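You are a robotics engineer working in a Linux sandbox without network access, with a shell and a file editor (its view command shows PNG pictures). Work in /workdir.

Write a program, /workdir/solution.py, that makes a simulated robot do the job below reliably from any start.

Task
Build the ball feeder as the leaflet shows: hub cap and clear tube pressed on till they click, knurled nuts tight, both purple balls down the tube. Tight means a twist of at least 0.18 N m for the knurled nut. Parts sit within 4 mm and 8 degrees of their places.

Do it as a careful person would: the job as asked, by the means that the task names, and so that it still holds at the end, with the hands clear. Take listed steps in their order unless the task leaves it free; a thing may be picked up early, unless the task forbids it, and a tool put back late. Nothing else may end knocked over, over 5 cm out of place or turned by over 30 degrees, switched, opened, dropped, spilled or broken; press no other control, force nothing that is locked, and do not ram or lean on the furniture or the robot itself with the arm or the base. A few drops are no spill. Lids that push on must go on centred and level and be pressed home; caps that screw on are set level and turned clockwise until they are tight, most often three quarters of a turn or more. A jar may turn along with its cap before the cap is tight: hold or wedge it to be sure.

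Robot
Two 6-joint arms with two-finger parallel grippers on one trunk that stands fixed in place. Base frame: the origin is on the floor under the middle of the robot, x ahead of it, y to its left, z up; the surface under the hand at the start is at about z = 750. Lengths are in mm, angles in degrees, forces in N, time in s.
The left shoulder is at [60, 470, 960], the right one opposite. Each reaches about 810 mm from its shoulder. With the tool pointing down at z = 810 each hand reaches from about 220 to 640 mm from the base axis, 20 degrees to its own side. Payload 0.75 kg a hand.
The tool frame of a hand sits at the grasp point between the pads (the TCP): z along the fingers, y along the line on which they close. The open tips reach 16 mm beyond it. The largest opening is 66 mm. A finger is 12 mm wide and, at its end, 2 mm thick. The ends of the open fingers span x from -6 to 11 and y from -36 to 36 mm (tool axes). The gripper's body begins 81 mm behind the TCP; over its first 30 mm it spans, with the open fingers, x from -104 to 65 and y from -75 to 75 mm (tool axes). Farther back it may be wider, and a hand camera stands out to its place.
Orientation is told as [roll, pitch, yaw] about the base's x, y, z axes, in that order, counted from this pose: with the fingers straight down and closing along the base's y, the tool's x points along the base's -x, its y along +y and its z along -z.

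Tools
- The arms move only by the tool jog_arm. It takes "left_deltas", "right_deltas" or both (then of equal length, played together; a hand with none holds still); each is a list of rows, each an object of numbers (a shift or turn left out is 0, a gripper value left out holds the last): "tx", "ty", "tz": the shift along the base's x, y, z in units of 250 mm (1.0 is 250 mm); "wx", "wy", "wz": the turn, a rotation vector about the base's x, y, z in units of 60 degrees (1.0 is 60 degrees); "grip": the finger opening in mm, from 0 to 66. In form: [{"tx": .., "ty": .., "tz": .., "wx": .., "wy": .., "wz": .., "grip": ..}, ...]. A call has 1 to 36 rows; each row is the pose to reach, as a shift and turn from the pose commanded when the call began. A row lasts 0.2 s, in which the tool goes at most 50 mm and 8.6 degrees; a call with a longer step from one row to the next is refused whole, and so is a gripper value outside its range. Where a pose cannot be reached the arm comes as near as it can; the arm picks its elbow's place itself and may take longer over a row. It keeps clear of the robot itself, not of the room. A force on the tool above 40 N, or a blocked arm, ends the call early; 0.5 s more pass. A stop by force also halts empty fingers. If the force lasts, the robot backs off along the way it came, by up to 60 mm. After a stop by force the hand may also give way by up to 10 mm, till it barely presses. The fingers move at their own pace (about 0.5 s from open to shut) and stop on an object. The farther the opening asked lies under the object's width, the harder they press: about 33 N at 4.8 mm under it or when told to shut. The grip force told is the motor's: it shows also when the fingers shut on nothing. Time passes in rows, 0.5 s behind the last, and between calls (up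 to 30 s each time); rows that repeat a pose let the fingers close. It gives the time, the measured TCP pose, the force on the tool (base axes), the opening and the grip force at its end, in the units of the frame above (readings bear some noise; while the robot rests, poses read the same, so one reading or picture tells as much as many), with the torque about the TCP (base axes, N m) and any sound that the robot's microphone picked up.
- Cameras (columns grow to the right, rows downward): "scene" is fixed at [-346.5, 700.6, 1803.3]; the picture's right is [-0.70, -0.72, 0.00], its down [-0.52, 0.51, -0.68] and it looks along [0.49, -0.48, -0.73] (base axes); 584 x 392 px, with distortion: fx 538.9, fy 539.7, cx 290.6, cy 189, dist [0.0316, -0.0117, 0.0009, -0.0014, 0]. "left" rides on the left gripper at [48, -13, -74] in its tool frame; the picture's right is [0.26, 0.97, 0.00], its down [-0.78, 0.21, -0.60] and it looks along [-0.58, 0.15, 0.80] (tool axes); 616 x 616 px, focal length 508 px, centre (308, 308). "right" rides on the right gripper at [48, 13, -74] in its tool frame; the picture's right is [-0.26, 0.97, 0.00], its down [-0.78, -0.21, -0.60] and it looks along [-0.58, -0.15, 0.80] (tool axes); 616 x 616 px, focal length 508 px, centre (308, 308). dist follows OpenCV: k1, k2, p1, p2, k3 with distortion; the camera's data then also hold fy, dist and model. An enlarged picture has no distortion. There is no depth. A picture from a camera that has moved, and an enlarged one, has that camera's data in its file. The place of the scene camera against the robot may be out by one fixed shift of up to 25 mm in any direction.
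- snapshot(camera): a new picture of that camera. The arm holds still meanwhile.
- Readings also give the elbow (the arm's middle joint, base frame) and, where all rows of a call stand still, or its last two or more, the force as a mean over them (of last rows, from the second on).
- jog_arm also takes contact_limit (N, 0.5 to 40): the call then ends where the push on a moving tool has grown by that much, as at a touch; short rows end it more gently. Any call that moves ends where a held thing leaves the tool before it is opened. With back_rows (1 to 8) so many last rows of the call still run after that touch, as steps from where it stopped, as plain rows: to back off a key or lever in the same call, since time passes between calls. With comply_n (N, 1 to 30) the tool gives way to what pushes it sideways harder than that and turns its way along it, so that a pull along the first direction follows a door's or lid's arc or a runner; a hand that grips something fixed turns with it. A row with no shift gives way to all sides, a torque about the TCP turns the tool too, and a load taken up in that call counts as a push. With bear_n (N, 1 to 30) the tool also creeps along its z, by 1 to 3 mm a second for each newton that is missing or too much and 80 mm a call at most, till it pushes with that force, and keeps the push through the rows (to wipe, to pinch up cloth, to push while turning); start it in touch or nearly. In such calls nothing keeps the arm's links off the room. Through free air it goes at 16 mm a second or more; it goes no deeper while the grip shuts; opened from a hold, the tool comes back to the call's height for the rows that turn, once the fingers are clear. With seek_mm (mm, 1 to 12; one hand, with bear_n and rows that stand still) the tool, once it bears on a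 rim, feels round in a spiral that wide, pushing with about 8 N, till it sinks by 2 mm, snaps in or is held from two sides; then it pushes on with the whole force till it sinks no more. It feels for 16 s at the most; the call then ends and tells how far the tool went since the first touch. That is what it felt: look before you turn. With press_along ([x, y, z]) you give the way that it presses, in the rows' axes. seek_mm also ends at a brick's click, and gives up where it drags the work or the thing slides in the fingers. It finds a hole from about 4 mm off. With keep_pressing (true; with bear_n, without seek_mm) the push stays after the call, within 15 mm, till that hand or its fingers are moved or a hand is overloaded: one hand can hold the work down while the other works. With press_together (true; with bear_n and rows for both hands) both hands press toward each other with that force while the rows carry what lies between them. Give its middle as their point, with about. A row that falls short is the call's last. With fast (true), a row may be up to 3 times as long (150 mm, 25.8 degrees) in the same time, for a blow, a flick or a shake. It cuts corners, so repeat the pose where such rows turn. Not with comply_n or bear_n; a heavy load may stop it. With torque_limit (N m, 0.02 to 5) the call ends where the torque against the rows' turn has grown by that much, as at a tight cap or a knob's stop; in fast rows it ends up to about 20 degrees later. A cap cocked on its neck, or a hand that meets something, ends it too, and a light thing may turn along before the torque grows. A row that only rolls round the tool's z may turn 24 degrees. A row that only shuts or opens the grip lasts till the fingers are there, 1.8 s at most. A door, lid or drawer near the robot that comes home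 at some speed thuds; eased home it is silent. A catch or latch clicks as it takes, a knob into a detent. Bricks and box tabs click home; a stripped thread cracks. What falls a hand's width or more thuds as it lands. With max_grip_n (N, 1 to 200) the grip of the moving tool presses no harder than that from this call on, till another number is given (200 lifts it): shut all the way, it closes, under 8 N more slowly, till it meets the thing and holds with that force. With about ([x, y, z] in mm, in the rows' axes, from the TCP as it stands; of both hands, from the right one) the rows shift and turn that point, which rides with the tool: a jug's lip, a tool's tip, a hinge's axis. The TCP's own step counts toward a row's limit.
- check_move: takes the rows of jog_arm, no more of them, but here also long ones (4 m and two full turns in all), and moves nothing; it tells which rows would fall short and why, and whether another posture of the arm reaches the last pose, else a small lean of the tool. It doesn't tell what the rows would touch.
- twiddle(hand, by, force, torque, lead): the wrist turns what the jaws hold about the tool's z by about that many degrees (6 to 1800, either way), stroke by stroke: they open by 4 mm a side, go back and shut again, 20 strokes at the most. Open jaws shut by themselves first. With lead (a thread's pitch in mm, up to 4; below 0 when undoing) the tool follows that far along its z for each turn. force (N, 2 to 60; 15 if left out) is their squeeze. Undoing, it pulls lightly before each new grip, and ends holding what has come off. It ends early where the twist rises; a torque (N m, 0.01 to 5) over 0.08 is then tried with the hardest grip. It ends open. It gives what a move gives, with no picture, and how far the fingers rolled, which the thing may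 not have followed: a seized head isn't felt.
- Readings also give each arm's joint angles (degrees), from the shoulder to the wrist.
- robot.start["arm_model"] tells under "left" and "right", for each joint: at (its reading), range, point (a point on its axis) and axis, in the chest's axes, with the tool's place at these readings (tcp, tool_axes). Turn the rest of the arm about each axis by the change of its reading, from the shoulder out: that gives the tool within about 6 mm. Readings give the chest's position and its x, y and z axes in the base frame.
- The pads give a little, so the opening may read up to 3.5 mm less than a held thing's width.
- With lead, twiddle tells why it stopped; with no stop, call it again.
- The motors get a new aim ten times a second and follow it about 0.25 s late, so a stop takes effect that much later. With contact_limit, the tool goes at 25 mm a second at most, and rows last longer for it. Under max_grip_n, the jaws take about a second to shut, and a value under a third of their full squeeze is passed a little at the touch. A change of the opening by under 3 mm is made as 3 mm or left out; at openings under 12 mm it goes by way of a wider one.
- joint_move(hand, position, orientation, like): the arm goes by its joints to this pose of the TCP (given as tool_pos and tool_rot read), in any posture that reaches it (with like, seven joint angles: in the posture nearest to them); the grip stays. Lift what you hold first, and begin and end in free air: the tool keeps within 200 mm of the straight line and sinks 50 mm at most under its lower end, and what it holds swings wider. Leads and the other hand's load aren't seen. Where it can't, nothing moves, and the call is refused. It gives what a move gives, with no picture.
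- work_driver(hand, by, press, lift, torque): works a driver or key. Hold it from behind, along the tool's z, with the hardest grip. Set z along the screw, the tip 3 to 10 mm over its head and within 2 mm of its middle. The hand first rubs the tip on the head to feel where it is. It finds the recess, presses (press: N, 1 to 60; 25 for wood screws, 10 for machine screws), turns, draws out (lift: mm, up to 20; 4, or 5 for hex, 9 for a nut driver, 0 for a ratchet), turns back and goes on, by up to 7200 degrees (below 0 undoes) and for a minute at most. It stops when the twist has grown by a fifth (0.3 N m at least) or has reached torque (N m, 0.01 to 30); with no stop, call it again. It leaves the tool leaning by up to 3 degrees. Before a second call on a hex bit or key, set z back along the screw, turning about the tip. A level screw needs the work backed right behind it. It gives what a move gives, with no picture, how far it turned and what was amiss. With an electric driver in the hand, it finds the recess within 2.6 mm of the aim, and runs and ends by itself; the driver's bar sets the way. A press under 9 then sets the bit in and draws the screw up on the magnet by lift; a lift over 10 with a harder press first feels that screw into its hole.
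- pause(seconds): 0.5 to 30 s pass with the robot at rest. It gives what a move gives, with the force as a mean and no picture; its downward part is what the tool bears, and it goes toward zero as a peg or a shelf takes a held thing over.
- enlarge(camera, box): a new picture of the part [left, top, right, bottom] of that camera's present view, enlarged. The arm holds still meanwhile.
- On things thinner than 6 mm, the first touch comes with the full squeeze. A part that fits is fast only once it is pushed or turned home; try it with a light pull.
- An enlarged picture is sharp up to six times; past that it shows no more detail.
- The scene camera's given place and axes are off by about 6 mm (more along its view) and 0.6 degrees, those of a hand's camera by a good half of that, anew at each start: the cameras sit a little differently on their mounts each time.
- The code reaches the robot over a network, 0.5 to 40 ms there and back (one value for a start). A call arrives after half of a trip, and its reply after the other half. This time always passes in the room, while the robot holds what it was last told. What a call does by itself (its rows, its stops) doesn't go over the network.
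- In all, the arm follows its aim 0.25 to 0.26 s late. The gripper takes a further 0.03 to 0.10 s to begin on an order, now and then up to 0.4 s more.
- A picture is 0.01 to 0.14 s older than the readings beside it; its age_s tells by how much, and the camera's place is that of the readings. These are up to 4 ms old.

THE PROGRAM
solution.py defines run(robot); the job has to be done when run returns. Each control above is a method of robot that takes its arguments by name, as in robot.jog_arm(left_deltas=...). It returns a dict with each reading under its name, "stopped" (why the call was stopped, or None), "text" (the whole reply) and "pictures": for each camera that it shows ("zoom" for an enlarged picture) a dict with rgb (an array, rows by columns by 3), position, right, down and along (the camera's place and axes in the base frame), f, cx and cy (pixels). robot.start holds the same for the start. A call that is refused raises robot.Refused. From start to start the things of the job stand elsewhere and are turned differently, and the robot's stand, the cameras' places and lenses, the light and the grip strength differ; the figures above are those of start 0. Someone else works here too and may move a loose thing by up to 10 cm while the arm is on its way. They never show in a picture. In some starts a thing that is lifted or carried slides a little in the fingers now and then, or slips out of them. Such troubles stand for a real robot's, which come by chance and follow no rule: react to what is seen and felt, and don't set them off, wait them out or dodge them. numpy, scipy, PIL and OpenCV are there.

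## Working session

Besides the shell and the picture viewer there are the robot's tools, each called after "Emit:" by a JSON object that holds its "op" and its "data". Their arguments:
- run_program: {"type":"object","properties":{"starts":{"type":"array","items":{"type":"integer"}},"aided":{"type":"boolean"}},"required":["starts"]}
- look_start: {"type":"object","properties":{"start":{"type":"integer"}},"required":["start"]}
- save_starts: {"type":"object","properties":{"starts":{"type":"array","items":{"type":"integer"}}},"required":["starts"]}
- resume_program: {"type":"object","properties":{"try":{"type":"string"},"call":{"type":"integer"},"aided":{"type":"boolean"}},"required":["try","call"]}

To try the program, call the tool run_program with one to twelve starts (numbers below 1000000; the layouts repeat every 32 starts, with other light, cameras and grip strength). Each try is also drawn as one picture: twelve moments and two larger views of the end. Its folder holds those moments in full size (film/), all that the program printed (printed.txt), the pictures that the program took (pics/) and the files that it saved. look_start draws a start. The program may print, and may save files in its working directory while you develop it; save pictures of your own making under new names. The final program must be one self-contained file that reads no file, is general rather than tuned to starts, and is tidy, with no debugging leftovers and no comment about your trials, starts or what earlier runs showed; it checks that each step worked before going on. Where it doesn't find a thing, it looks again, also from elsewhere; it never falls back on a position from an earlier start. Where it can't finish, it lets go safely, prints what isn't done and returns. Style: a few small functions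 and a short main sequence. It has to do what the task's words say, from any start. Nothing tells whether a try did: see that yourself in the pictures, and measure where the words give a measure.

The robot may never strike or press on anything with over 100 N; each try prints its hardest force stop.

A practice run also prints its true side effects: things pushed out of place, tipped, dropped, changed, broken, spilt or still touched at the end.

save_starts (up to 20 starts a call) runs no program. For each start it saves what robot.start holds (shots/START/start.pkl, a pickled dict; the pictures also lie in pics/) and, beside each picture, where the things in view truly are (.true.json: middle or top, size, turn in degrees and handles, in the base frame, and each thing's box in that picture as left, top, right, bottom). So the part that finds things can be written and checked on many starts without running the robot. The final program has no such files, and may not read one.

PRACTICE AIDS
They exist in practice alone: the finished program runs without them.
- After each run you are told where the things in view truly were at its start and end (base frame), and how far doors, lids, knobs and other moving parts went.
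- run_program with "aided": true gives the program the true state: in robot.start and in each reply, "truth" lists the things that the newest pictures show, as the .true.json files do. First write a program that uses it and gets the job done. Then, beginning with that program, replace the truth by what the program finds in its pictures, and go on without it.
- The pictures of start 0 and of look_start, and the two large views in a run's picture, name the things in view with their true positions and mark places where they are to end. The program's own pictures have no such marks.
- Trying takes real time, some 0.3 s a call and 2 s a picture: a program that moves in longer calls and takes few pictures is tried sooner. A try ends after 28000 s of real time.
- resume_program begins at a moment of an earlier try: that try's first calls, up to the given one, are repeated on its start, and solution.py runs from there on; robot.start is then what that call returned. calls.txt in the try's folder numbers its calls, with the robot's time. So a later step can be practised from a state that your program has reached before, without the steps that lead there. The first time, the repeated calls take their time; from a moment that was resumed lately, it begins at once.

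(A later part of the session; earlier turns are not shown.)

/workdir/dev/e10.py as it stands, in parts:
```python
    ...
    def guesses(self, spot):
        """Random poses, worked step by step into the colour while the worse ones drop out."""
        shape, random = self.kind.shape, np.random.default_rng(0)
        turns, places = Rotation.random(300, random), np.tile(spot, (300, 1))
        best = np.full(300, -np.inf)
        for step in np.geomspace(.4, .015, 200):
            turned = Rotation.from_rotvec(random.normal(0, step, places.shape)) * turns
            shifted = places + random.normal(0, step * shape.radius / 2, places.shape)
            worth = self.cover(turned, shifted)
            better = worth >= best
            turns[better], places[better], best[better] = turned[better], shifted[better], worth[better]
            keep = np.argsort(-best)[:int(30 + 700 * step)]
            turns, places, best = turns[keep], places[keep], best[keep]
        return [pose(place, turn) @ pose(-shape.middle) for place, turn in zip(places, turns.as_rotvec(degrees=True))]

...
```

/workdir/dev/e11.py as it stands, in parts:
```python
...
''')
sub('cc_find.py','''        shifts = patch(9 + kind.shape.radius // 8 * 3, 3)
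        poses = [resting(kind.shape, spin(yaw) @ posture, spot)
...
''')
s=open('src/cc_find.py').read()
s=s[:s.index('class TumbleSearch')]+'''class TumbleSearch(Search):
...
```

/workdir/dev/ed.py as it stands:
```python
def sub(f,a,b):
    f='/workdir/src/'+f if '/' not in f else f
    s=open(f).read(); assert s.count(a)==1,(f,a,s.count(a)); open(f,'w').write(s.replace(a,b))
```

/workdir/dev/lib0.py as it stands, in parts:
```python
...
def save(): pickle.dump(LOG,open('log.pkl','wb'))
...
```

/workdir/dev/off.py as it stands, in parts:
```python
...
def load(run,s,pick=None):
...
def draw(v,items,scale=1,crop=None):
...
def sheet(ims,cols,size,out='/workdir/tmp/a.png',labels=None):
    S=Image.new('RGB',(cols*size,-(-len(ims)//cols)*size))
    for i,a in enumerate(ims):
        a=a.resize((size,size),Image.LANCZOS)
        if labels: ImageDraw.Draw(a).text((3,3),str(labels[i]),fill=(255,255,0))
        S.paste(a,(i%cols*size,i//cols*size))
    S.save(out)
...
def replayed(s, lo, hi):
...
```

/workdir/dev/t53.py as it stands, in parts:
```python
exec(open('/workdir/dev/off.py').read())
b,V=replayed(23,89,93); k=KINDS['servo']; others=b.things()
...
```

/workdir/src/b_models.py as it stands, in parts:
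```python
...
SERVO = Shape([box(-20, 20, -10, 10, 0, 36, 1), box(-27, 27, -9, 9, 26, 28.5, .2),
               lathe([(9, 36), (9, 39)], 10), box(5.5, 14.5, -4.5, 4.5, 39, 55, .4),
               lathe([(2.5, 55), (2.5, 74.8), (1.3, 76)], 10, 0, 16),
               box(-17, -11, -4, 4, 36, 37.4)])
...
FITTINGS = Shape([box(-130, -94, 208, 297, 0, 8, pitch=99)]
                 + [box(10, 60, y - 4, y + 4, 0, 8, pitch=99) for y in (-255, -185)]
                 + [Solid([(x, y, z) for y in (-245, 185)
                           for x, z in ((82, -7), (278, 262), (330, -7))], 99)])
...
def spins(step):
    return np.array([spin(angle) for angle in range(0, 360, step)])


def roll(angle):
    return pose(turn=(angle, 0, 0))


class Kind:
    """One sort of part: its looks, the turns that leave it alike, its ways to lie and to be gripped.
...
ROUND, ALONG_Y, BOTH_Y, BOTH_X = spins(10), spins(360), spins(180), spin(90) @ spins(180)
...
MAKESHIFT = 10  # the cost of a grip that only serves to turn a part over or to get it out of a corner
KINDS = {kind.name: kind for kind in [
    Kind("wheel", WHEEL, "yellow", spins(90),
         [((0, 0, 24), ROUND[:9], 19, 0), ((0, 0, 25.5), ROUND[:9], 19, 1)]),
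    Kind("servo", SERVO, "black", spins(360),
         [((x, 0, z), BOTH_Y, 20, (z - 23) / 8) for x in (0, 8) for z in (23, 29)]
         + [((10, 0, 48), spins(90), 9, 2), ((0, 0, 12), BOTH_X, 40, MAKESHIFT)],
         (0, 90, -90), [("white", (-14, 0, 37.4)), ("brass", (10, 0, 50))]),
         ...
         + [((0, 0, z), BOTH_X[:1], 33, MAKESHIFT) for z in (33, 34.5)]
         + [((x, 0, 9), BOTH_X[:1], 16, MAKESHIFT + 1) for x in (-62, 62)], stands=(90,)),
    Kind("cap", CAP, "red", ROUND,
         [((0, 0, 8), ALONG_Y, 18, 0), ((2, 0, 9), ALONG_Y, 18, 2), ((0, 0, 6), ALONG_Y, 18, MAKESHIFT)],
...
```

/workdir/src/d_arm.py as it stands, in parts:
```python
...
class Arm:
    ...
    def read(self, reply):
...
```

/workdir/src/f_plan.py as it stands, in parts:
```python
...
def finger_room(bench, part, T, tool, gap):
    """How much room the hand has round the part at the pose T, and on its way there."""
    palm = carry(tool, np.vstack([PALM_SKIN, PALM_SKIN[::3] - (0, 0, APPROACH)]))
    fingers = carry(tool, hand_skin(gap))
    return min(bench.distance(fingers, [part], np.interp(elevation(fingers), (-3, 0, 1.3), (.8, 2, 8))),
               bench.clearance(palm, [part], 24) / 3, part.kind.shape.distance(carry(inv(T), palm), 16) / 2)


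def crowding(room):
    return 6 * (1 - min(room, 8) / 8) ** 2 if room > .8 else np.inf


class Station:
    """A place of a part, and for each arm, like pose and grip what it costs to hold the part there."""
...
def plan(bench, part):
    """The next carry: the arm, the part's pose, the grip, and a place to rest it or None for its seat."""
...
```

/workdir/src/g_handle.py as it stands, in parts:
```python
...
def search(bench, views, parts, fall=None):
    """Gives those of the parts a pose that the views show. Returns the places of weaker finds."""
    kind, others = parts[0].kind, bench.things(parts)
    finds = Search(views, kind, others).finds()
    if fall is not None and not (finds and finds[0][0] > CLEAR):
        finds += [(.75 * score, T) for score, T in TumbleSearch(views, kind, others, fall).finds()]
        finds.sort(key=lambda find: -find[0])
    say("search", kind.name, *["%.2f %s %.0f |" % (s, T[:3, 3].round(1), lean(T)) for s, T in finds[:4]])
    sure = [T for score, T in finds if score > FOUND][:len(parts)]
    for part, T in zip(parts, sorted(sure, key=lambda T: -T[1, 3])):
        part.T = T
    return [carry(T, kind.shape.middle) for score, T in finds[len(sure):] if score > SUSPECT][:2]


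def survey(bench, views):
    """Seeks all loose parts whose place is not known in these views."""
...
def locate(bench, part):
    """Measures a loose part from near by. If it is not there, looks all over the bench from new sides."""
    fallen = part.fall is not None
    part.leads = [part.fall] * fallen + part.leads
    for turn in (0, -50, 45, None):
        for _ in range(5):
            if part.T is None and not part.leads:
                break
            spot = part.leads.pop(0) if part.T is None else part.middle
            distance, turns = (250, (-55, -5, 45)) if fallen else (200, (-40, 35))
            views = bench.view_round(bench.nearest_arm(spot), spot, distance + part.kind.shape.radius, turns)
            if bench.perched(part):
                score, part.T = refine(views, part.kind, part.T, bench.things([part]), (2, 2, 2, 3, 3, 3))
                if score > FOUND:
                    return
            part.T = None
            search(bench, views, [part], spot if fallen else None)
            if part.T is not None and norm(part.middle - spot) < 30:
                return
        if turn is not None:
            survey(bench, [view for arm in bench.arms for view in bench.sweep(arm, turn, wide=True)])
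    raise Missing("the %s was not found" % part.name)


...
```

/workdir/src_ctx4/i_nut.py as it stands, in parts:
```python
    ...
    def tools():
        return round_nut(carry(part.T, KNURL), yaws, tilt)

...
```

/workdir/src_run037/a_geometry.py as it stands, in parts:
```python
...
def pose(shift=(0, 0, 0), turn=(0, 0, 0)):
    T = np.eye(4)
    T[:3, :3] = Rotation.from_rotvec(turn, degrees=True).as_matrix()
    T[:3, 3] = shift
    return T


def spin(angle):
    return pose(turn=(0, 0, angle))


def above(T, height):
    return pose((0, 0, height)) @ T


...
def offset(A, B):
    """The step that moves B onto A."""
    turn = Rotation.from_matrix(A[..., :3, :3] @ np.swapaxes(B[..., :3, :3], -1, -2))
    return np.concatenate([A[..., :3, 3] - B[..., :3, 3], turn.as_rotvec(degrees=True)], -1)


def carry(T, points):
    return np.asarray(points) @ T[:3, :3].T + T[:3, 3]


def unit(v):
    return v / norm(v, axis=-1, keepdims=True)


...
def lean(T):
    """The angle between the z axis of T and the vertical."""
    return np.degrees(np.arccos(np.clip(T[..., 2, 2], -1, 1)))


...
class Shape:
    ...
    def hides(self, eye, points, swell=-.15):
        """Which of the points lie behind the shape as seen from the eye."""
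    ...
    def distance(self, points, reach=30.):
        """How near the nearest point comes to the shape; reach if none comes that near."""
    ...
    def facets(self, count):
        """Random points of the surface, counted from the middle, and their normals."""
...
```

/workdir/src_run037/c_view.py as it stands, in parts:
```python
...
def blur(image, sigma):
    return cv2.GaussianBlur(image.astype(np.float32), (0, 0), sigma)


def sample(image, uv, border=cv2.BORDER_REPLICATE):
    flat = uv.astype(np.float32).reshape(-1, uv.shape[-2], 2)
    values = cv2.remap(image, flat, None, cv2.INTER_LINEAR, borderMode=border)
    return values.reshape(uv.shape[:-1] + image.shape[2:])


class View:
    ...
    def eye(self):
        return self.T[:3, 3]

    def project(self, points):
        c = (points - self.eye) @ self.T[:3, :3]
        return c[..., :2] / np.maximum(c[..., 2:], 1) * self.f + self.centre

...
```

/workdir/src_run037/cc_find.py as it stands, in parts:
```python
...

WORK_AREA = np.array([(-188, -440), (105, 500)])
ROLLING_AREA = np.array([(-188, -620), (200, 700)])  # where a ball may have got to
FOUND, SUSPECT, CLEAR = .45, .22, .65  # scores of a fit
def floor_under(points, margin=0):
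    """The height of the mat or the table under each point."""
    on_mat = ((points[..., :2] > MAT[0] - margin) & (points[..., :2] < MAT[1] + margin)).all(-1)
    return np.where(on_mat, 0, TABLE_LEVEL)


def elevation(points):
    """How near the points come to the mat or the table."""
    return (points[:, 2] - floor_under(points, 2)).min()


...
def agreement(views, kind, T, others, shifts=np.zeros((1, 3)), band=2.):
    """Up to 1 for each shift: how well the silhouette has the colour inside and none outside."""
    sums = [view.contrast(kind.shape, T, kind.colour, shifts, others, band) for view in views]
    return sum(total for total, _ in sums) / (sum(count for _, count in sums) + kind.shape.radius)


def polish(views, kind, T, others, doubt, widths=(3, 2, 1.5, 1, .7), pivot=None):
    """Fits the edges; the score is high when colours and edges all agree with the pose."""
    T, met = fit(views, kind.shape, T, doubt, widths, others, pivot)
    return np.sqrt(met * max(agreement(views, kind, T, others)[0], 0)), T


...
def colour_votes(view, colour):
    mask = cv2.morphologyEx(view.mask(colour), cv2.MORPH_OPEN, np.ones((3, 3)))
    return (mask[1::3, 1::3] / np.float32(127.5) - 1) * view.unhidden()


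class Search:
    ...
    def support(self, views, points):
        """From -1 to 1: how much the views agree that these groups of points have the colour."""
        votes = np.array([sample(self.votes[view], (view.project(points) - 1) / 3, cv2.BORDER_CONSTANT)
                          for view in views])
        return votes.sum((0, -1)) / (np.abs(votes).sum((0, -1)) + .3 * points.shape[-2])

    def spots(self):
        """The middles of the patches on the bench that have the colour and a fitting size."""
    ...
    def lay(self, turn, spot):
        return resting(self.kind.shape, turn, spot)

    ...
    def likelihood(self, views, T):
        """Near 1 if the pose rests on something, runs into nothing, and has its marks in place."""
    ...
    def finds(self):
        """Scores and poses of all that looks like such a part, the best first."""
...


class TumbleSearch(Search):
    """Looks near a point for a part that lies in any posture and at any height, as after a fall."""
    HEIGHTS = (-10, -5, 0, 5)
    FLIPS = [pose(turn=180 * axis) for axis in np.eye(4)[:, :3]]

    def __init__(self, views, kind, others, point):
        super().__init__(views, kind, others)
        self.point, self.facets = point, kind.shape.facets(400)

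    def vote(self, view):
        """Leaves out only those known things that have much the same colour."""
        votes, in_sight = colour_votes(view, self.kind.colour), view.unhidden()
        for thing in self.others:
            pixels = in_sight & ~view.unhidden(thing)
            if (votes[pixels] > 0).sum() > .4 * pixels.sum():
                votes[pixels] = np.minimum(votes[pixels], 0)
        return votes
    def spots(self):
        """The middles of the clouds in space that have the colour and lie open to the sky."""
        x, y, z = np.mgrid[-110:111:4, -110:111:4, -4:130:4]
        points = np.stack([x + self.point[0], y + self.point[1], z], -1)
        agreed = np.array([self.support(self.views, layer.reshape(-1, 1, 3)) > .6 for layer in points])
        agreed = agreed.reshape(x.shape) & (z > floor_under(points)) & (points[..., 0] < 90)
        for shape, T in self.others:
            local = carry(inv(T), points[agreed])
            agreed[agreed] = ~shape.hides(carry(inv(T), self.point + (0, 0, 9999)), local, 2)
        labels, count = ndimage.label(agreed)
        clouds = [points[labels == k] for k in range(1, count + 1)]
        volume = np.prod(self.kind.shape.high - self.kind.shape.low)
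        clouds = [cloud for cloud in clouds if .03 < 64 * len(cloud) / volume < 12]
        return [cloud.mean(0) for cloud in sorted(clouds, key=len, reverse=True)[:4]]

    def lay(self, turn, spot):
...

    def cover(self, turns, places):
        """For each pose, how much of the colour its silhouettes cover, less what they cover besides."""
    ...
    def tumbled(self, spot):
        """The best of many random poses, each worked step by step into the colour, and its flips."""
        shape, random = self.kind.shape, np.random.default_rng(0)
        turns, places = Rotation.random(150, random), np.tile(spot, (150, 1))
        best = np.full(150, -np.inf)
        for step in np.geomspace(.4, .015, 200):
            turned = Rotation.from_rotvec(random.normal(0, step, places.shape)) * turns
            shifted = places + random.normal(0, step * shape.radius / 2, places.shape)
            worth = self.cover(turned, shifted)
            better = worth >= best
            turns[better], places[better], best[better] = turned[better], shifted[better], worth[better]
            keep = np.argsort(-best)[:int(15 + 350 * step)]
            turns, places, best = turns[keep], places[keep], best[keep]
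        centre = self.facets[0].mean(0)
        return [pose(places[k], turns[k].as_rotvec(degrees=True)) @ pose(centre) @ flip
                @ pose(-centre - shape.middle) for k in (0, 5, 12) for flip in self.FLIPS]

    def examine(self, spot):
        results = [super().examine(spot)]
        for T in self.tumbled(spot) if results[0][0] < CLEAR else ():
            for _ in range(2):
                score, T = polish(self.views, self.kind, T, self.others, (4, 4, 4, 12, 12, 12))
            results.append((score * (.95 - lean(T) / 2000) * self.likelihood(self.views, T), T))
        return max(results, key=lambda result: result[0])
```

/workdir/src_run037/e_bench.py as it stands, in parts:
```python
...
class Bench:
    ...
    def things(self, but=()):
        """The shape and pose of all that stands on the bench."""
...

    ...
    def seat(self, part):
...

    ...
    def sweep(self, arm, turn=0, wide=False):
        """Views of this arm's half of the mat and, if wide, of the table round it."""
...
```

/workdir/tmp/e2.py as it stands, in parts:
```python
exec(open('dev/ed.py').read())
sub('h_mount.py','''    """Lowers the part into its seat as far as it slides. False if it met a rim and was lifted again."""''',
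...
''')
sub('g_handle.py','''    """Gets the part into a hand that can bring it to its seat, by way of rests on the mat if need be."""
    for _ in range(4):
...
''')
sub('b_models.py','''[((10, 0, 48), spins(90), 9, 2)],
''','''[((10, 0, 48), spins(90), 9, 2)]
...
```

View /workdir/tmp/a.png

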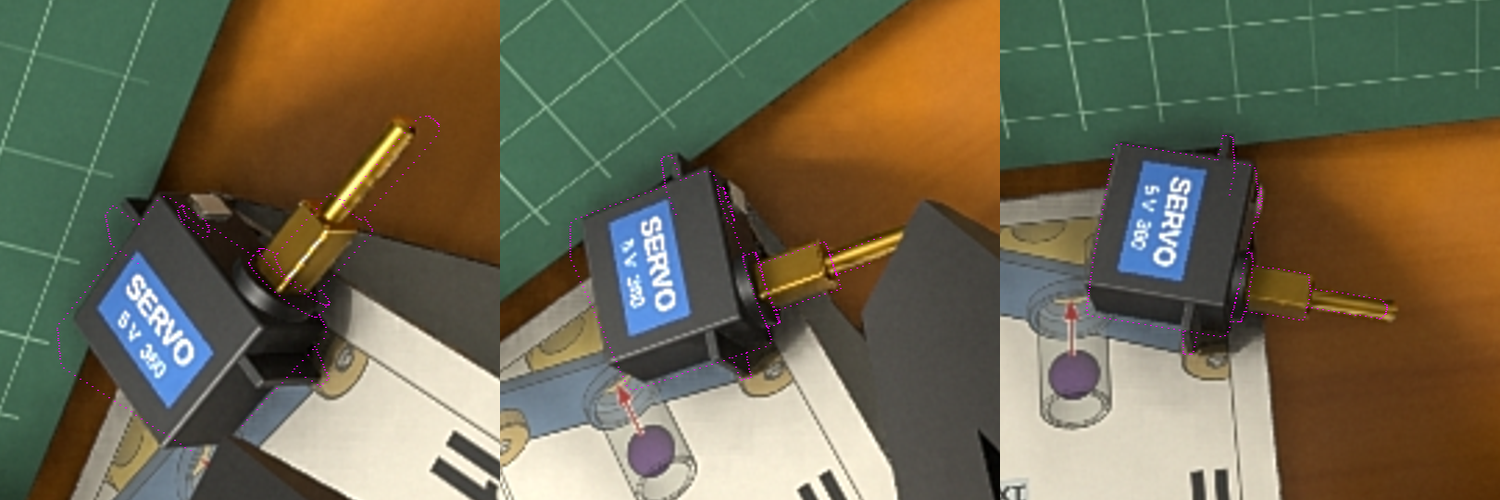

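```bash
cd /workdir && export OMP_NUM_THREADS=1
cat > dev/t54.py <<'EOF'
exec(open('/workdir/dev/off.py').read())
b,V=replayed(23,89,93); k=KINDS['servo']; others=b.things()
S=TumbleSearch(V,k,others,np.array((15,100,20))); T0=np.load('tmp/servo23.npy'); res=[]
for a in range(-80,81,10):
  for dz in (-14,-7,0):
    T=above(T0,dz)@pose((10,0,0))@spin(a)@pose((-10,0,0))
    for _ in range(2): s,T=polish(V,k,T,others[:1],(4,4,4,12,12,12),(6,4,3,2,1.5,1,.7))
    res.append((s,a,dz,T))
res.sort(key=lambda r:-r[0])
for s,a,dz,T in res[:8]: print(a,dz,'%.2f'%s,carry(T,k.shape.middle).round(1),round(lean(T)),T[:3,0],'agree %.2f lik %.2f'%(agreement(V,k,T,others)[0],S.likelihood(V,T)),FITTINGS.distance(carry(T,k.skin)),elevation(carry(T,k.skin)), polish(V,k,T,others,(4,4,4,12,12,12))[0])
T=res[0][3]; np.save('tmp/servo23b.npy',T)
R=Rotation.from_matrix(T[None,:3,:3]); print('cover true',S.cover(R,carry(T,k.shape.middle)[None]))
sheet([draw(v,[(k.shape,T)],3,((90,179,25),90)) for v in V],3,500)
p=b.parts[0]; p.T=T
t=time.time(); print(plan(b,p)[2:],time.time()-t)
EOF
python3 dev/t54.py
```

```text
-50 0 0.65 [ 90.8 179.1  23.8] 78 [ 0.48 -0.26  0.84] agree 0.59 lik 0.92 -0.4338163093460281 -0.2916683008636234 0.7024415106184846
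-30 0 0.65 [ 91.1 179.1  23.4] 79 [ 0.51 -0.26  0.82] agree 0.59 lik 0.90 -0.4082408929011052 -1.3864306286292987 0.6938155844369085
-40 0 0.64 [ 91.  179.2  23.6] 79 [ 0.48 -0.26  0.84] agree 0.58 lik 0.91 -0.5698542491566201 -0.3476068590979189 0.698822670108506
-60 0 0.61 [ 92.4 178.7  21.7] 81 [ 0.44 -0.24  0.86] agree 0.58 lik 0.89 -3.21605446565016 -1.3569833284314718 0.6429348700169903
-60 -7 0.56 [ 93.1 178.1  19.4] 82 [ 0.42 -0.22  0.88] agree 0.59 lik 0.87 -5.5436288107166405 -4.085485894848947 0.6321963765710632
-20 0 0.54 [ 90.8 179.2  23.7] 88 [ 0.87 -0.29  0.39] agree 0.48 lik 0.91 -7.225129680075909 4.452300839720529 0.5486870199908583
-10 0 0.53 [ 91.7 178.7  22.4] 88 [ 0.89 -0.29  0.34] agree 0.49 lik 0.92 -9.82820681911194 4.391166764786689 0.5373953342332703
-50 -7 0.53 [ 93.7 177.9  17.6] 82 [ 0.42 -0.22  0.88] agree 0.55 lik 0.71 -6.237334920854423 -5.742375988073114 0.5806419416869852
cover true [451.45]
Traceback (most recent call last):
  File "/workdir/dev/t54.py", line 15, in <module>
    t=time.time(); print(plan(b,p)[2:],time.time()-t)
                         ~~~~^^^^^
  File "<string>", line 1445, in plan
Trouble: no way to carry the servo
```

View /workdir/tmp/a.png

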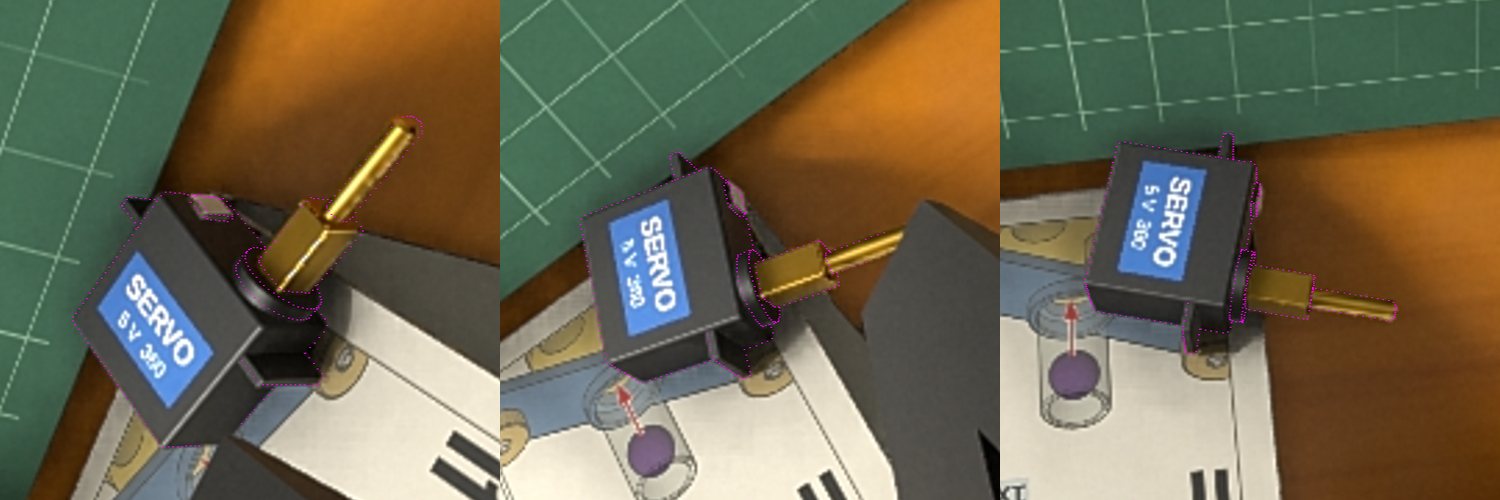

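```bash
cd /workdir && export OMP_NUM_THREADS=1
cat > dev/t55.py <<'EOF'
exec(open('/workdir/dev/off.py').read())
b,V=replayed(23,89,89); T=np.load('tmp/servo23b.npy'); p=b.parts[0]; p.T=T
print([a.calibration[12:15] for a in b.arms])
marks=KINDS['servo'].marks
def study(name,grips):
    k=Kind("servo",SERVO,"black",spins(360),grips); p.kind=k
    S=Station(b,p,T); out=[]
    for side in (0,1):
        for g in np.flatnonzero(np.isfinite(S.costs[side,0])):
            tool=S.tools[0,g]; room=finger_room(b,p,T,tool,k.widths[g]+7)
            out.append((S.costs[side,0,g]+crowding(room),side,round(S.costs[side,0,g],1),round(room,1),round(180-lean(tool)),tool[:3,2].round(2),tool[2,1].round(2)))
    out.sort(key=lambda o:(o[0],-o[3])); print(name,len(k.grips),'reachable',len(out),'ok',sum(np.isfinite(o[0]) for o in out))
    for o in out[:3]: print('    ',o)
study('body',[((x,0,z),BOTH_Y,20,0) for x in (0,8) for z in (23,29)])
study('square',[((10,0,48),spins(90),9,2)])
study('long',[((0,0,12),BOTH_X,40,0)])
study('pin',[((10,0,63),spins(30),5,0)])
study('height',[((x,0,18),roll(90)@BOTH_Y@np.eye(4),36,0) for x in (-8,)]+[((x,0,18),np.array([roll(90),roll(-90)]),36,0) for x in (-8,)])
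study('boss',[((10,0,47),spins(90)@spin(45),12.7,0)])
study('tab',[((x,0,27.2),np.array([roll(90),roll(-90)]),2.5,0) for x in (-24,24)])
EOF
python3 dev/t55.py
```

```text
[array([-382.41,  611.24,  202.49]), array([-382.17, -327.4 ,  202.68])]
body 576 reachable 0 ok 0
square 158 reachable 0 ok 0
long 96 reachable 0 ok 0
pin 554 reachable 50 ok 37
     (np.float64(1.288776012717701), 0, np.float64(1.1), np.float64(6.7), 33, array([-0.11, -0.54, -0.83]), np.float64(-0.02))
     (np.float64(1.511553927233928), 0, np.float64(0.9), np.float64(5.5), 38, array([-0.12, -0.61, -0.78]), np.float64(-0.02))
     (np.float64(2.215085150522206), 0, np.float64(1.0), np.float64(4.4), 43, array([-0.14, -0.67, -0.73]), np.float64(-0.02))
height 212 reachable 24 ok 22
     (np.float64(3.5201783228770447), 0, np.float64(2.8), np.float64(5.3), 45, array([ 0.71,  0.02, -0.71]), np.float64(0.2))
     (np.float64(3.5201783228770447), 0, np.float64(2.8), np.float64(5.3), 45, array([ 0.71,  0.02, -0.71]), np.float64(0.2))
     (np.float64(3.5911534189838505), 0, np.float64(2.6), np.float64(4.8), 40, array([ 0.64,  0.04, -0.76]), np.float64(-0.2))
boss 158 reachable 26 ok 3
     (np.float64(6.437354544590594), 0, np.float64(3.1), np.float64(2.0), 16, array([ 0.19, -0.19, -0.96]), np.float64(0.23))
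     (np.float64(6.513911070109701), 0, np.float64(2.7), np.float64(1.6), 19, array([ 0.17, -0.27, -0.95]), np.float64(0.23))
     (np.float64(7.078897647610006), 0, np.float64(2.7), np.float64(1.1), 22, array([ 0.15, -0.35, -0.92]), np.float64(0.23))
tab 4 reachable 0 ok 0
```

```bash
cd /workdir && export OMP_NUM_THREADS=1 && python3 - <<'EOF'
exec(open('dev/ed.py').read())
sub('b_models.py','''         + [((10, 0, 48), spins(90), 9, 2), ((0, 0, 12), BOTH_X, 40, MAKESHIFT)],''',
'''         + [((10, 0, 48), spins(90), 9, 2), ((0, 0, 12), BOTH_X, 40, MAKESHIFT),
            ((-8, 0, 18), roll(90) @ ALONG_Y, 36, MAKESHIFT), ((10, 0, 63), ROUND[:18:3], 5, MAKESHIFT + 3)],''')
sub('b_models.py','''for x in (-62, 62)], stands=(90,)),
    Kind("cap"''','''for x in (-62, 62)], (0, 90, 180), stands=(90,)),
    Kind("cap"''')
s=open('src/cc_find.py').read()
a=s.index('class TumbleSearch')
head,t=s[:a],s[a:]
def r(old,new):
    global t
    assert t.count(old)==1,old
    t=t.replace(old,new)
r('''    """Looks near a point for a part that lies in any posture and at any height, as after a fall."""
    HEIGHTS = (-10, -5, 0, 5)
    FLIPS = [pose(turn=180 * axis) for axis in np.eye(4)[:, :3]]

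    def __init__(self, views, kind, others, point):
        super().__init__(views, kind, others)
        self.point, self.facets = point, kind.shape.facets(400)
''','''    """Looks in an area for a part that lies in any posture and at any height, as after a fall."""
    HEIGHTS = (-10, -5, 0, 5)

    def __init__(self, views, kind, others, area):
        super().__init__(views, kind, others)
        self.area, self.facets = area, kind.shape.facets(400)
''')
r('''        x, y, z = np.mgrid[-110:111:4, -110:111:4, -4:130:4]
        points = np.stack([x + self.point[0], y + self.point[1], z], -1)
        agreed = np.array([self.support(self.views, layer.reshape(-1, 1, 3)) > .6 for layer in points])
        agreed = agreed.reshape(x.shape) & (z > floor_under(points)) & (points[..., 0] < 90)
        for shape, T in self.others:
            local = carry(inv(T), points[agreed])
            agreed[agreed] = ~shape.hides(carry(inv(T), self.point + (0, 0, 9999)), local, 2)
''','''        (x0, y0), (x1, y1) = np.clip(self.area, *WORK_AREA)
        points = np.moveaxis(np.mgrid[x0:x1 + 1:4, y0:y1 + 1:4, -4:130:4], 0, -1)
        least = .6 if len(self.views) < 5 else .8
        agreed = np.array([self.support(self.views, layer.reshape(-1, 1, 3)) > least for layer in points])
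        agreed = agreed.reshape(points.shape[:3]) & (points[..., 2] > floor_under(points))
        for shape, T in self.others:
            agreed[agreed] = ~shape.hides(carry(inv(T), (0, 0, 99999)), carry(inv(T), points[agreed]), 2)
''')
r('''        centre = self.facets[0].mean(0)
        return [pose(places[k], turns[k].as_rotvec(degrees=True)) @ pose(centre) @ flip
                @ pose(-centre - shape.middle) for k in (0, 5, 12) for flip in self.FLIPS]

    def examine(self, spot):
        results = [super().examine(spot)]
        for T in self.tumbled(spot) if results[0][0] < CLEAR else ():
            for _ in range(2):
                score, T = polish(self.views, self.kind, T, self.others, (4, 4, 4, 12, 12, 12))
            results.append((score * (.95 - lean(T) / 2000) * self.likelihood(self.views, T), T))
        return max(results, key=lambda result: result[0])
''','''        poses = [self.lay(pose(turn=turns[k].as_rotvec(degrees=True)), places[k]) for k in (0, 5, 12)]
        return poses + [U for T in poses for U in self.turned(T, [180])]

    def turned(self, T, angles):
        """The pose turned by each of the angles about each of its own axes."""
        centre = self.facets[0].mean(0) + self.kind.shape.middle
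        return [T @ pose(centre, angle * axis) @ pose(-centre) for axis in np.eye(3) for angle in angles]

    def judge(self, T):
        """The score and the pose after a fit that may go a long way."""
        for widths in ((6, 4, 3, 2, 1.5), (3, 2, 1.5, 1, .7)):
            score, T = polish(self.views, self.kind, T, self.others, (4, 4, 4, 12, 12, 12), widths)
        return score * (.95 - lean(T) / 2000) * self.likelihood(self.views, T), T

    def examine(self, spot):
        results = [super().examine(spot)]
        if results[0][0] < CLEAR:
            results += map(self.judge, self.tumbled(spot))
        for count, angles, least in ((2, range(30, 360, 30), .3), (1, (-45, -30, -15, 15, 30, 45), .38)):
            results.sort(key=lambda result: -result[0])
            for _, T in results[:count] if least < results[0][0] < CLEAR else ():
                results += map(self.judge, self.turned(T, angles))
        return max(results, key=lambda result: result[0])
''')
open('src/cc_find.py','w').write(head+t)
sub('cc_find.py','WORK_AREA = np.array([(-188, -440), (105, 500)])','WORK_AREA = np.array([(-188, -520), (125, 540)])')
sub('g_handle.py','''        finds += [(.75 * score, T) for score, T in TumbleSearch(views, kind, others, fall).finds()]
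''','''        around = fall[:2] + [[-110], [110]]
        finds += [(.85 * score, T) for score, T in TumbleSearch(views, kind, others, around).finds()]
''')
sub('g_handle.py','''        for _ in range(5):
            if part.T is None and not part.leads:''','''        for _ in range(7):
            if part.T is None and not part.leads:''')
sub('g_handle.py','''            survey(bench, [view for arm in bench.arms for view in bench.sweep(arm, turn, wide=True)])
''','''            views = [view for arm in bench.arms for view in bench.sweep(arm, turn, wide=True)]
            survey(bench, views)
            if part.T is None:
                clouds = TumbleSearch(views, part.kind, bench.things(), WORK_AREA).spots()
                fallen, part.leads = True, clouds[:3] + part.leads
''')
EOF
cat > dev/t56.py <<'EOF'
exec(open('/workdir/dev/off.py').read())
def go(b,V,name,fall):
    p=[p for p in b.parts if p.name==name][0]; p.T=None; t=time.time(); search(b,V,[p],fall); print('  t %.1f'%(time.time()-t), p.T is not None and p.middle); return p
b,V=replayed(23,18,44); survey(b,V); b.parts[0].T=None
_,V=replayed(23,96,134); t=time.time(); print('clouds',np.round(TumbleSearch(V,KINDS['servo'],b.things(),WORK_AREA).spots()),time.time()-t)
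_,V=replayed(23,89,93)
for f in ((15,100,20),(72,168,46)): p=go(b,V,'servo',np.array(f))
t=time.time(); plan(b,p); print(time.time()-t)
b,V=replayed(25,18,44); survey(b,V)
for p in b.parts[:5]: p.T=b.seat(p)
b.parts[5].T=None
_,V=replayed(25,359,395); t=time.time(); print('clouds',np.round(TumbleSearch(V,KINDS['bridge'],b.things(),WORK_AREA).spots()),time.time()-t)
go(b,V,'bridge',None)
_,V=replayed(25,314,316); p=go(b,V,'bridge',None)
t=time.time(); plan(b,p); print(time.time()-t)
EOF
python3 dev/t56.py
```

```text
search wheel 0.92 [ 36.1 343.1  -0.2] 8 | 0.10 [  50.3 -451.3   -7.4] 0 | 0.06 [-168.2 -493.2   -6.9] 0 | 0.04 [-116.5 -461.8   -7. ] 0 |
search servo 0.99 [-18.  153.5  -0.6] 0 | 0.18 [ -16.2 -171.9   13.7] 90 | 0.09 [ 155.7 -433.8   -1. ] 90 | 0.06 [  34.8 -470.6    3.2] 90 |
search chute 0.91 [-114.9  136.2   -0.4] 0 |
search shelf 0.88 [  34.  -219.6    9.9] 1 |
search bridge 0.87 [ -28.7 -216.     0.2] 0 |
search cap 0.93 [-138.1  -80.1    0.7] 0 | 0.50 [-100.4  150.7    3.8] 0 |
search nut 0.79 [ -54.6 -109.5   -0.2] 0 | 0.64 [ -47.6 -325.5   -0.4] 0 | 0.19 [ 111.  -417.5    5.5] 90 | 0.13 [  17.9 -387.7    4.8] 90 |
search ball 0.92 [-153.8  205.3   -0.8] 0 | 0.82 [-169.3  -13.4    2.6] 0 |
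search tube 0.75 [-147.8 -306.    11.6] 90 | 0.25 [  99.4 -357.8    1.1] 90 | 0.22 [ 139.2 -549.2    2.1] 90 |
clouds [[  58.  169.   56.]
 [  66. -444.   31.]
 [  92. -146.   50.]
 [ 101.   10.   55.]] 9.897666692733765
search servo 0.23 [-1.2 28.  26.7] 0 | 0.20 [-1.6 29.4 27.8] 0 | 0.19 [ 88.9 160.8  -0.2] 0 |
  t 24.7 False
search servo 0.25 [-1.5 26.8 25.8] 0 | 0.20 [ 88.3 155.1   4.3] 0 |
  t 15.3 False
Traceback (most recent call last):
  File "/workdir/dev/t56.py", line 8, in <module>
    t=time.time(); plan(b,p); print(time.time()-t)
                   ~~~~^^^^^
  File "<string>", line 1447, in plan
  File "<string>", line 1361, in __init__
ValueError: matmul: Input operand 0 does not have enough dimensions (has 0, gufunc core with signature (n?,k),(k,m?)->(n?,m?) requires 1)
```

```bash
cd /workdir && export OMP_NUM_THREADS=1
cat > dev/t57.py <<'EOF'
exec(open('/workdir/dev/off.py').read())
b,V=replayed(23,18,44); say=lambda *a:0; survey(b,V); b.parts[0].T=None
_,V=replayed(23,89,93); k=KINDS['servo']; T0=np.load('tmp/servo23b.npy')
S=TumbleSearch(V,k,b.things(),np.array([72,168])+[[-110],[110]]); sp=S.spots(); print(np.round(sp))
spot=sp[0]
for seed in (0,1,2):
    t=time.time(); N=300
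    shape, random = k.shape, np.random.default_rng(seed)
    turns, places = Rotation.random(N, random), np.tile(spot, (N, 1))
    best = np.full(N, -np.inf)
    for step in np.geomspace(.3, .02, 150):
        turned = Rotation.from_rotvec(random.normal(0, step, places.shape)) * turns
        shifted = places + random.normal(0, step * shape.radius / 2, places.shape)
        worth = S.cover(turned, shifted)
        better = worth >= best
        turns[better], places[better], best[better] = turned[better], shifted[better], worth[better]
    o=np.argsort(-best); t1=time.time()-t
    P=[S.lay(pose(turn=turns[i].as_rotvec(degrees=True)),places[i]) for i in o]
    A=np.array([agreement(V,k,T,S.others)[0] for T in P]); L=np.array([S.likelihood(V,T) for T in P]); t2=time.time()-t
    E=np.array([norm(offset(T,T0)[3:]) for T in P])
    print('seed',seed,'t %.1f %.1f'%(t1,t2),'near truth ranks by cover',np.flatnonzero(E<25),'cover',best[o][E<25].round(),'max',best.max().round())
    r=np.argsort(-A); print('   by agreement',np.flatnonzero(E[r]<25),A[r][:6]); r=np.argsort(-A*L); print('   by agreement*lik',np.flatnonzero(E[r]<25))
    print('   judged',[round(S.judge(P[i])[0],2) for i in r[:12]])
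EOF
python3 dev/t57.py
```

```text
[[ 77. 169.  44.]
 [ -8.  64.  61.]]
seed 0 t 4.1 8.0 near truth ranks by cover [] cover [] max 587.0
   by agreement [] [0.4  0.37 0.36 0.33 0.33 0.33]
   by agreement*lik []
   judged [np.float64(0.29), np.float64(0.32), np.float64(0.19), np.float64(0.24), np.float64(0.28), np.float64(0.29), np.float64(0.23), np.float64(0.0), np.float64(0.0), np.float64(0.21), np.float64(0.24), np.float64(0.3)]
seed 1 t 4.3 8.2 near truth ranks by cover [] cover [] max 580.0
   by agreement [] [0.46 0.4  0.4  0.4  0.36 0.36]
   by agreement*lik []
   judged [np.float64(0.37), np.float64(0.3), np.float64(0.27), np.float64(0.35), np.float64(0.31), np.float64(0.32), np.float64(0.3), np.float64(0.31), np.float64(0.24), np.float64(0.23), np.float64(0.0), np.float64(0.24)]
seed 2 t 4.0 8.1 near truth ranks by cover [] cover [] max 588.0
   by agreement [] [0.5  0.41 0.4  0.37 0.37 0.36]
   by agreement*lik []
   judged [np.float64(0.37), np.float64(0.33), np.float64(0.32), np.float64(0.33), np.float64(0.21), np.float64(0.32), np.float64(0.24), np.float64(0.31), np.float64(0.26), np.float64(0.0), np.float64(0.21), np.float64(0.22)]
```

```bash
cd /workdir && grep -l "TumbleSearch\|fall" dev/t*.py | tr '\n' ' '; sed -n 160,172p src/a_geometry.py; grep -H "LOST" runs/0[23]*/log.txt | cut -c1-140; cat $(grep -l TumbleSearch dev/t[1-4]*.py | tail -1) | head -30
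```

```text
dev/t20.py dev/t21.py dev/t28.py dev/t29.py dev/t53.py dev/t54.py dev/t56.py dev/t57.py             if len(near):
                reach = min(reach, (near @ solid.faces[:, :3].T + solid.faces[:, 3]).max(1).min())
        return reach

    def facets(self, count):
        """Random points of the surface, counted from the middle, and their normals."""
        triangles, random = np.vstack([s.triangles for s in self.solids]), np.random.default_rng(0)
        normals = np.cross(triangles[:, 1] - triangles[:, 0], triangles[:, 2] - triangles[:, 0])
        areas = np.cumsum(norm(normals, axis=1))
        drawn = np.searchsorted(areas, (np.arange(count) + .5) / count * areas[-1])
        points = (random.dirichlet((1, 1, 1), count)[..., None] * triangles[drawn]).sum(1)
        return np.array([points - self.middle, unit(normals[drawn])])

runs/020_start3/log.txt:  49   96.1    LOST shelf 0.0 [  37.44 -278.33   77.17]
runs/020_start5/log.txt:  52  104.6    LOST shelf 0.0 [  53.18 -251.97  134.32]
runs/020_start7/log.txt: 120  222.0    LOST nut 0.0 [ 26.23   4.75 148.08]
runs/023_start11/log.txt: 338  623.5    LOST nut 0.0 [ -18.66 -215.35  142.49]
runs/023_start14/log.txt: 232  479.4    LOST shelf 0.0 [  55.65 -108.02  139.59]
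runs/023_start6/log.txt: 133  254.3    LOST shelf 0.0 [  55.55 -246.21  172.52]
runs/023_start7/log.txt: 258  473.4    LOST bridge 0.0 [  19.42 -304.58  141.32]
runs/026_start18/log.txt:  50  103.0    LOST servo 0.0 [-97.28  13.39 105.06]
runs/028_start0/log.txt: 569 1062.3    LOST nut 0.0 [ 67.24 185.77 196.87]
runs/028_start5/log.txt: 111  218.3    LOST shelf 0.0 [  54.24 -125.12  136.14]
runs/029_start13/log.txt:  55  117.5    LOST servo 0.0 [ 30.21 168.33 100.64]
exec(open('/workdir/dev/off.py').read())
def say(*a): pass
run,s=int(sys.argv[1]),int(sys.argv[2]); L=[l.split() for l in open(rundir(run,s)+'/log.txt',errors='replace')]
K=kit(); jobs=[]; name=None; seen=set()
for i,l in enumerate(L):
    if len(l)>3 and l[2]=='=====': name=l[3]
    if len(l)>3 and l[2] in('plan','review') and (name,l[2]) not in seen and name!='tighten': seen.add((name,l[2])); jobs.append((int(l[0]),name,l[2]))
rec,_=load(run,s,lambda k,r:False); N=[r['n'] for r in rec['views']]; out=[]
for n,name,what in jobs:
    i=max(k for k,x in enumerate(N) if x<=n)
    if i+1>=len(N): continue
    _,V=load(run,s,lambda k,r:k in(i-1,i,i+1)); b=bench_at(V[2]); V=V[:2]
    tgt=carry(V[1].rec['tool'],(0,0,150)) if what=='plan' else None
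    c=[p for p in b.parts if p.name==name and p.T is not None and (what=='plan' or p.mounted)]
    if not c: continue
    p=min(c,key=lambda p:norm(V[1].project(p.middle)-308)); t=time.time()
    F=TumbleSearch(V,p.kind,b.things([p]),p.middle*(1,1,0)+(20,-15,0)).finds()
    def err(T): return '%.1f/%.0f'%(norm(carry(T,p.kind.shape.middle)-p.middle),0 if name=='ball' else min(norm(offset(T@S,p.T)[3:]) for S in p.kind.symmetry))
    out.append('%s%s:%s'%(name,'*' if what=='review' else '',' '.join('%.2f(%s)'%(sc,err(T)) for sc,T in F[:2])))
print(s,' | '.join(out))
```

```bash
cd /workdir && export OMP_NUM_THREADS=1
cat > dev/t57.py <<'EOF'
exec(open('/workdir/dev/off.py').read())
b,V=replayed(23,18,44); say=lambda *a:0; survey(b,V); b.parts[0].T=None
_,V=replayed(23,89,93); k=KINDS['servo']; T0=np.load('tmp/servo23b.npy')
S=TumbleSearch(V,k,b.things(),np.array([72,168])+[[-110],[110]]); spot=S.spots()[0]
raw=dict(S.votes); brass={v:blur(colour_votes(v,'brass'),1) for v in V}
cover=S.cover
def marked(turns,places):
    pts=(np.array([(10,0,47),(10,0,58),(10,0,70)])-k.shape.middle)@turns.inv().as_matrix()+places[:,None]
    return cover(turns,places)+W*sum(sample(brass[v],(v.project(pts)-1)/3,cv2.BORDER_CONSTANT).mean(-1) for v in V)
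for sig,w,W in ((3,.7,0),(3,1,0),(6,1,0),(2,1,0),(3,0,40),(3,.7,25)):
  S.votes={v:raw[v]-w*blur(raw[v],sig) for v in V}
  for seed in (0,1):
    t=time.time(); N=300
    shape, random = k.shape, np.random.default_rng(seed)
    turns, places = Rotation.random(N, random), np.tile(spot, (N, 1))
    best = np.full(N, -np.inf)
    for step in np.geomspace(.4, .015, 200):
        turned = Rotation.from_rotvec(random.normal(0, step, places.shape)) * turns
        shifted = places + random.normal(0, step * shape.radius / 2, places.shape)
        worth = marked(turned, shifted)
        better = worth >= best
        turns[better], places[better], best[better] = turned[better], shifted[better], worth[better]
        keep = np.argsort(-best)[:int(30 + 700 * step)]
        turns, places, best = turns[keep], places[keep], best[keep]
    P=[S.lay(pose(turn=turns[i].as_rotvec(degrees=True)),places[i]) for i in range(len(best))]
    E=np.array([norm(offset(T,T0)[3:]) for T in P]); Z=np.array([np.degrees(np.arccos(T[:3,2]@T0[:3,2])) for T in P])
    print(sig,w,W,'seed',seed,'t %.1f'%(time.time()-t),'near truth',np.flatnonzero(E<25)[:8],'axis right',np.flatnonzero(Z<20)[:8],'max %.0f true %.0f'%(best.max(),marked(Rotation.from_matrix(T0[None,:3,:3]),carry(T0,k.shape.middle)[None])[0]))
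EOF
python3 dev/t57.py
```

```text
3 0.7 0 seed 0 t 1.9 near truth [] axis right [] max 288 true 244
3 0.7 0 seed 1 t 1.8 near truth [] axis right [13] max 289 true 244
3 1 0 seed 0 t 1.7 near truth [] axis right [] max 175 true 155
3 1 0 seed 1 t 1.8 near truth [ 0 11] axis right [ 0  4  8 11] max 173 true 155
6 1 0 seed 0 t 1.7 near truth [14] axis right [14] max 382 true 326
6 1 0 seed 1 t 1.9 near truth [14] axis right [14 18] max 381 true 326
2 1 0 seed 0 t 2.0 near truth [] axis right [10] max 109 true 93
2 1 0 seed 1 t 1.9 near truth [18] axis right [18] max 105 true 93
3 0 40 seed 0 t 1.7 near truth [] axis right [] max 643 true 506
3 0 40 seed 1 t 1.9 near truth [] axis right [] max 642 true 506
3 0.7 25 seed 0 t 1.8 near truth [5] axis right [] max 324 true 278
3 0.7 25 seed 1 t 1.9 near truth [] axis right [] max 323 true 278
```

```bash
cd /workdir && export OMP_NUM_THREADS=1 && sed -n 80,99p src/a_geometry.py && python3 - <<'EOF'
exec(open('dev/ed.py').read())
sub('a_geometry.py','''        return np.array([points - self.middle, unit(normals[drawn])])
''','''        depths = [(points @ s.faces[:, :3].T + s.faces[:, 3]).max(1) for s in self.solids]
        outer = (np.array(depths) < .05).sum(0) == 1
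        return np.array([points - self.middle, unit(normals[drawn])])[:, outer]
''')
EOF
sed -i 's/for sig,w,W in .*/for sig,w,W in ((3,0,0),(3,.7,0),(3,1,0),(6,1,0),(6,.7,0),(3,0,25),(6,.7,20)):/' dev/t57.py; python3 dev/t57.py
```

```text
class Solid:
    """A convex solid. Each row of edges is a point, its tangent and the two faces' normals."""

    def __init__(self, corners, pitch=1.5):
        corners = np.array(corners, float)
        hull = ConvexHull(corners)
        faces, edges = hull.equations, []
        for i, (triangle, neighbours) in enumerate(zip(hull.simplices, hull.neighbors)):
            for k, j in enumerate(neighbours):
                if j > i and faces[i, :3] @ faces[j, :3] < .9999:
                    a, b = corners[np.delete(triangle, k)]
                    n = int(norm(b - a) / pitch) + 1
                    frame = np.r_[unit(b - a), faces[i, :3], faces[j, :3]]
                    edges += [np.r_[a + (b - a) * (m + .5) / n, frame] for m in range(n)]
        self.corners, self.edges = corners[hull.vertices], np.array(edges)
        self.faces = np.unique(faces.round(5), axis=0)
        self.triangles = corners[hull.simplices]
        self.low, self.high = corners.min(0), corners.max(0)


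3 0 0 seed 0 t 1.5 near truth [ 0  1  3 16] axis right [ 0  1  2  3  6  7  9 16] max 387 true 371
3 0 0 seed 1 t 1.5 near truth [0 1 4 6 7 8 9] axis right [0 1 2 3 4 5 6 7] max 386 true 371
3 0.7 0 seed 0 t 1.5 near truth [0 1 5] axis right [0 1 2 3 4 5 6 7] max 218 true 211
3 0.7 0 seed 1 t 1.4 near truth [ 0  1  4  6 10 14 29] axis right [0 1 2 4 5 6 7 8] max 218 true 211
3 1 0 seed 0 t 1.5 near truth [0 1 4] axis right [ 0  1  3  4 13 15 29 35] max 149 true 142
3 1 0 seed 1 t 1.4 near truth [ 1  5 23] axis right [ 1  2  3  5 14 15 19 21] max 150 true 142
6 1 0 seed 0 t 1.4 near truth [0 1 2] axis right [0 1 2 3 4 5 6 7] max 294 true 283
6 1 0 seed 1 t 1.3 near truth [0 1 2 6 8] axis right [0 1 2 3 4 5 6 7] max 291 true 283
6 0.7 0 seed 0 t 1.5 near truth [ 0  4 14] axis right [0 1 2 3 4 5 7 8] max 316 true 310
6 0.7 0 seed 1 t 1.5 near truth [ 0  1  9 28] axis right [ 0  1  2  3  4  6 28 37] max 323 true 310
3 0 25 seed 0 t 1.6 near truth [ 3  6  9 13 18] axis right [ 0  1  2  3  5  6  9 10] max 418 true 405
3 0 25 seed 1 t 1.4 near truth [ 2  4  5 10 15 17 20 23] axis right [ 0  2  3  4  5  8  9 10] max 420 true 405
6 0.7 20 seed 0 t 1.5 near truth [ 0  1  5  7  9 35] axis right [0 1 2 3 4 5 7 9] max 349 true 337
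6 0.7 20 seed 1 t 1.5 near truth [ 0  1  2  3  4 26] axis right [0 1 2 3 4 5 6 9] max 345 true 337
```

```bash
cd /workdir && export OMP_NUM_THREADS=1 && python3 - <<'EOF'
exec(open('dev/ed.py').read())
sub('cc_find.py','''        turns, places = Rotation.random(150, random), np.tile(spot, (150, 1))
        best = np.full(150, -np.inf)''','''        turns, places = Rotation.random(300, random), np.tile(spot, (300, 1))
        best = np.full(300, -np.inf)''')
sub('cc_find.py','int(15 + 350 * step)','int(20 + 700 * step)')
sub('cc_find.py','for k in (0, 5, 12)]','for k in (0, 1, 3, 7, 15)]')
sub('cc_find.py','for count, angles, least in ((2, range(30, 360, 30), .3), (1, (-45, -30, -15, 15, 30, 45), .38)):\n            results.sort(key=lambda result: -result[0])\n            for _, T in results[:count] if least < results[0][0] < CLEAR else ():\n                results += map(self.judge, self.turned(T, angles))\n',
'''for angles in (range(30, 360, 30), (-45, -30, -15, 15, 30, 45)):
            score, T = max(results, key=lambda result: result[0])
            if .75 * FOUND < score < CLEAR:
                results += map(self.judge, self.turned(T, angles))
''')
sub('a_geometry.py','"""Random points of the surface, counted','"""Random points of the outer surface, counted')
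EOF
sed -i 's/TumbleSearch(V,p.kind,b.things(\[p\]),p.middle\*(1,1,0)+(20,-15,0))/TumbleSearch(V,p.kind,b.things([p]),p.middle[:2]+(20,-15)+[[-110],[110]])/' dev/t29.py
ls runs | grep 035; (python3 dev/t56.py > tmp/o56.txt 2>&1; cat tmp/o56.txt | tail -14)
```

```text
035_start39
035_start42
035_start45
035_start46
035_start47
035_start52
 [  66. -444.   31.]
 [  92. -146.   50.]
 [ 101.   10.   55.]] 10.629546642303467
search servo 0.50 [ 84.4 142.9  16.2] 76 | 0.23 [-1.2 28.  26.7] 0 | 0.22 [ 4.6 11.5 12.5] 12 |
  t 38.1 [ 89.8  179.43  25.19]
search servo 0.25 [-1.5 26.8 25.8] 0 | 0.20 [ 88.3 155.1   4.3] 0 |
  t 16.0 False
Traceback (most recent call last):
  File "/workdir/dev/t56.py", line 8, in <module>
    t=time.time(); plan(b,p); print(time.time()-t)
                   ~~~~^^^^^
  File "<string>", line 1449, in plan
  File "<string>", line 1363, in __init__
ValueError: matmul: Input operand 0 does not have enough dimensions (has 0, gufunc core with signature (n?,k),(k,m?)->(n?,m?) requires 1)
```

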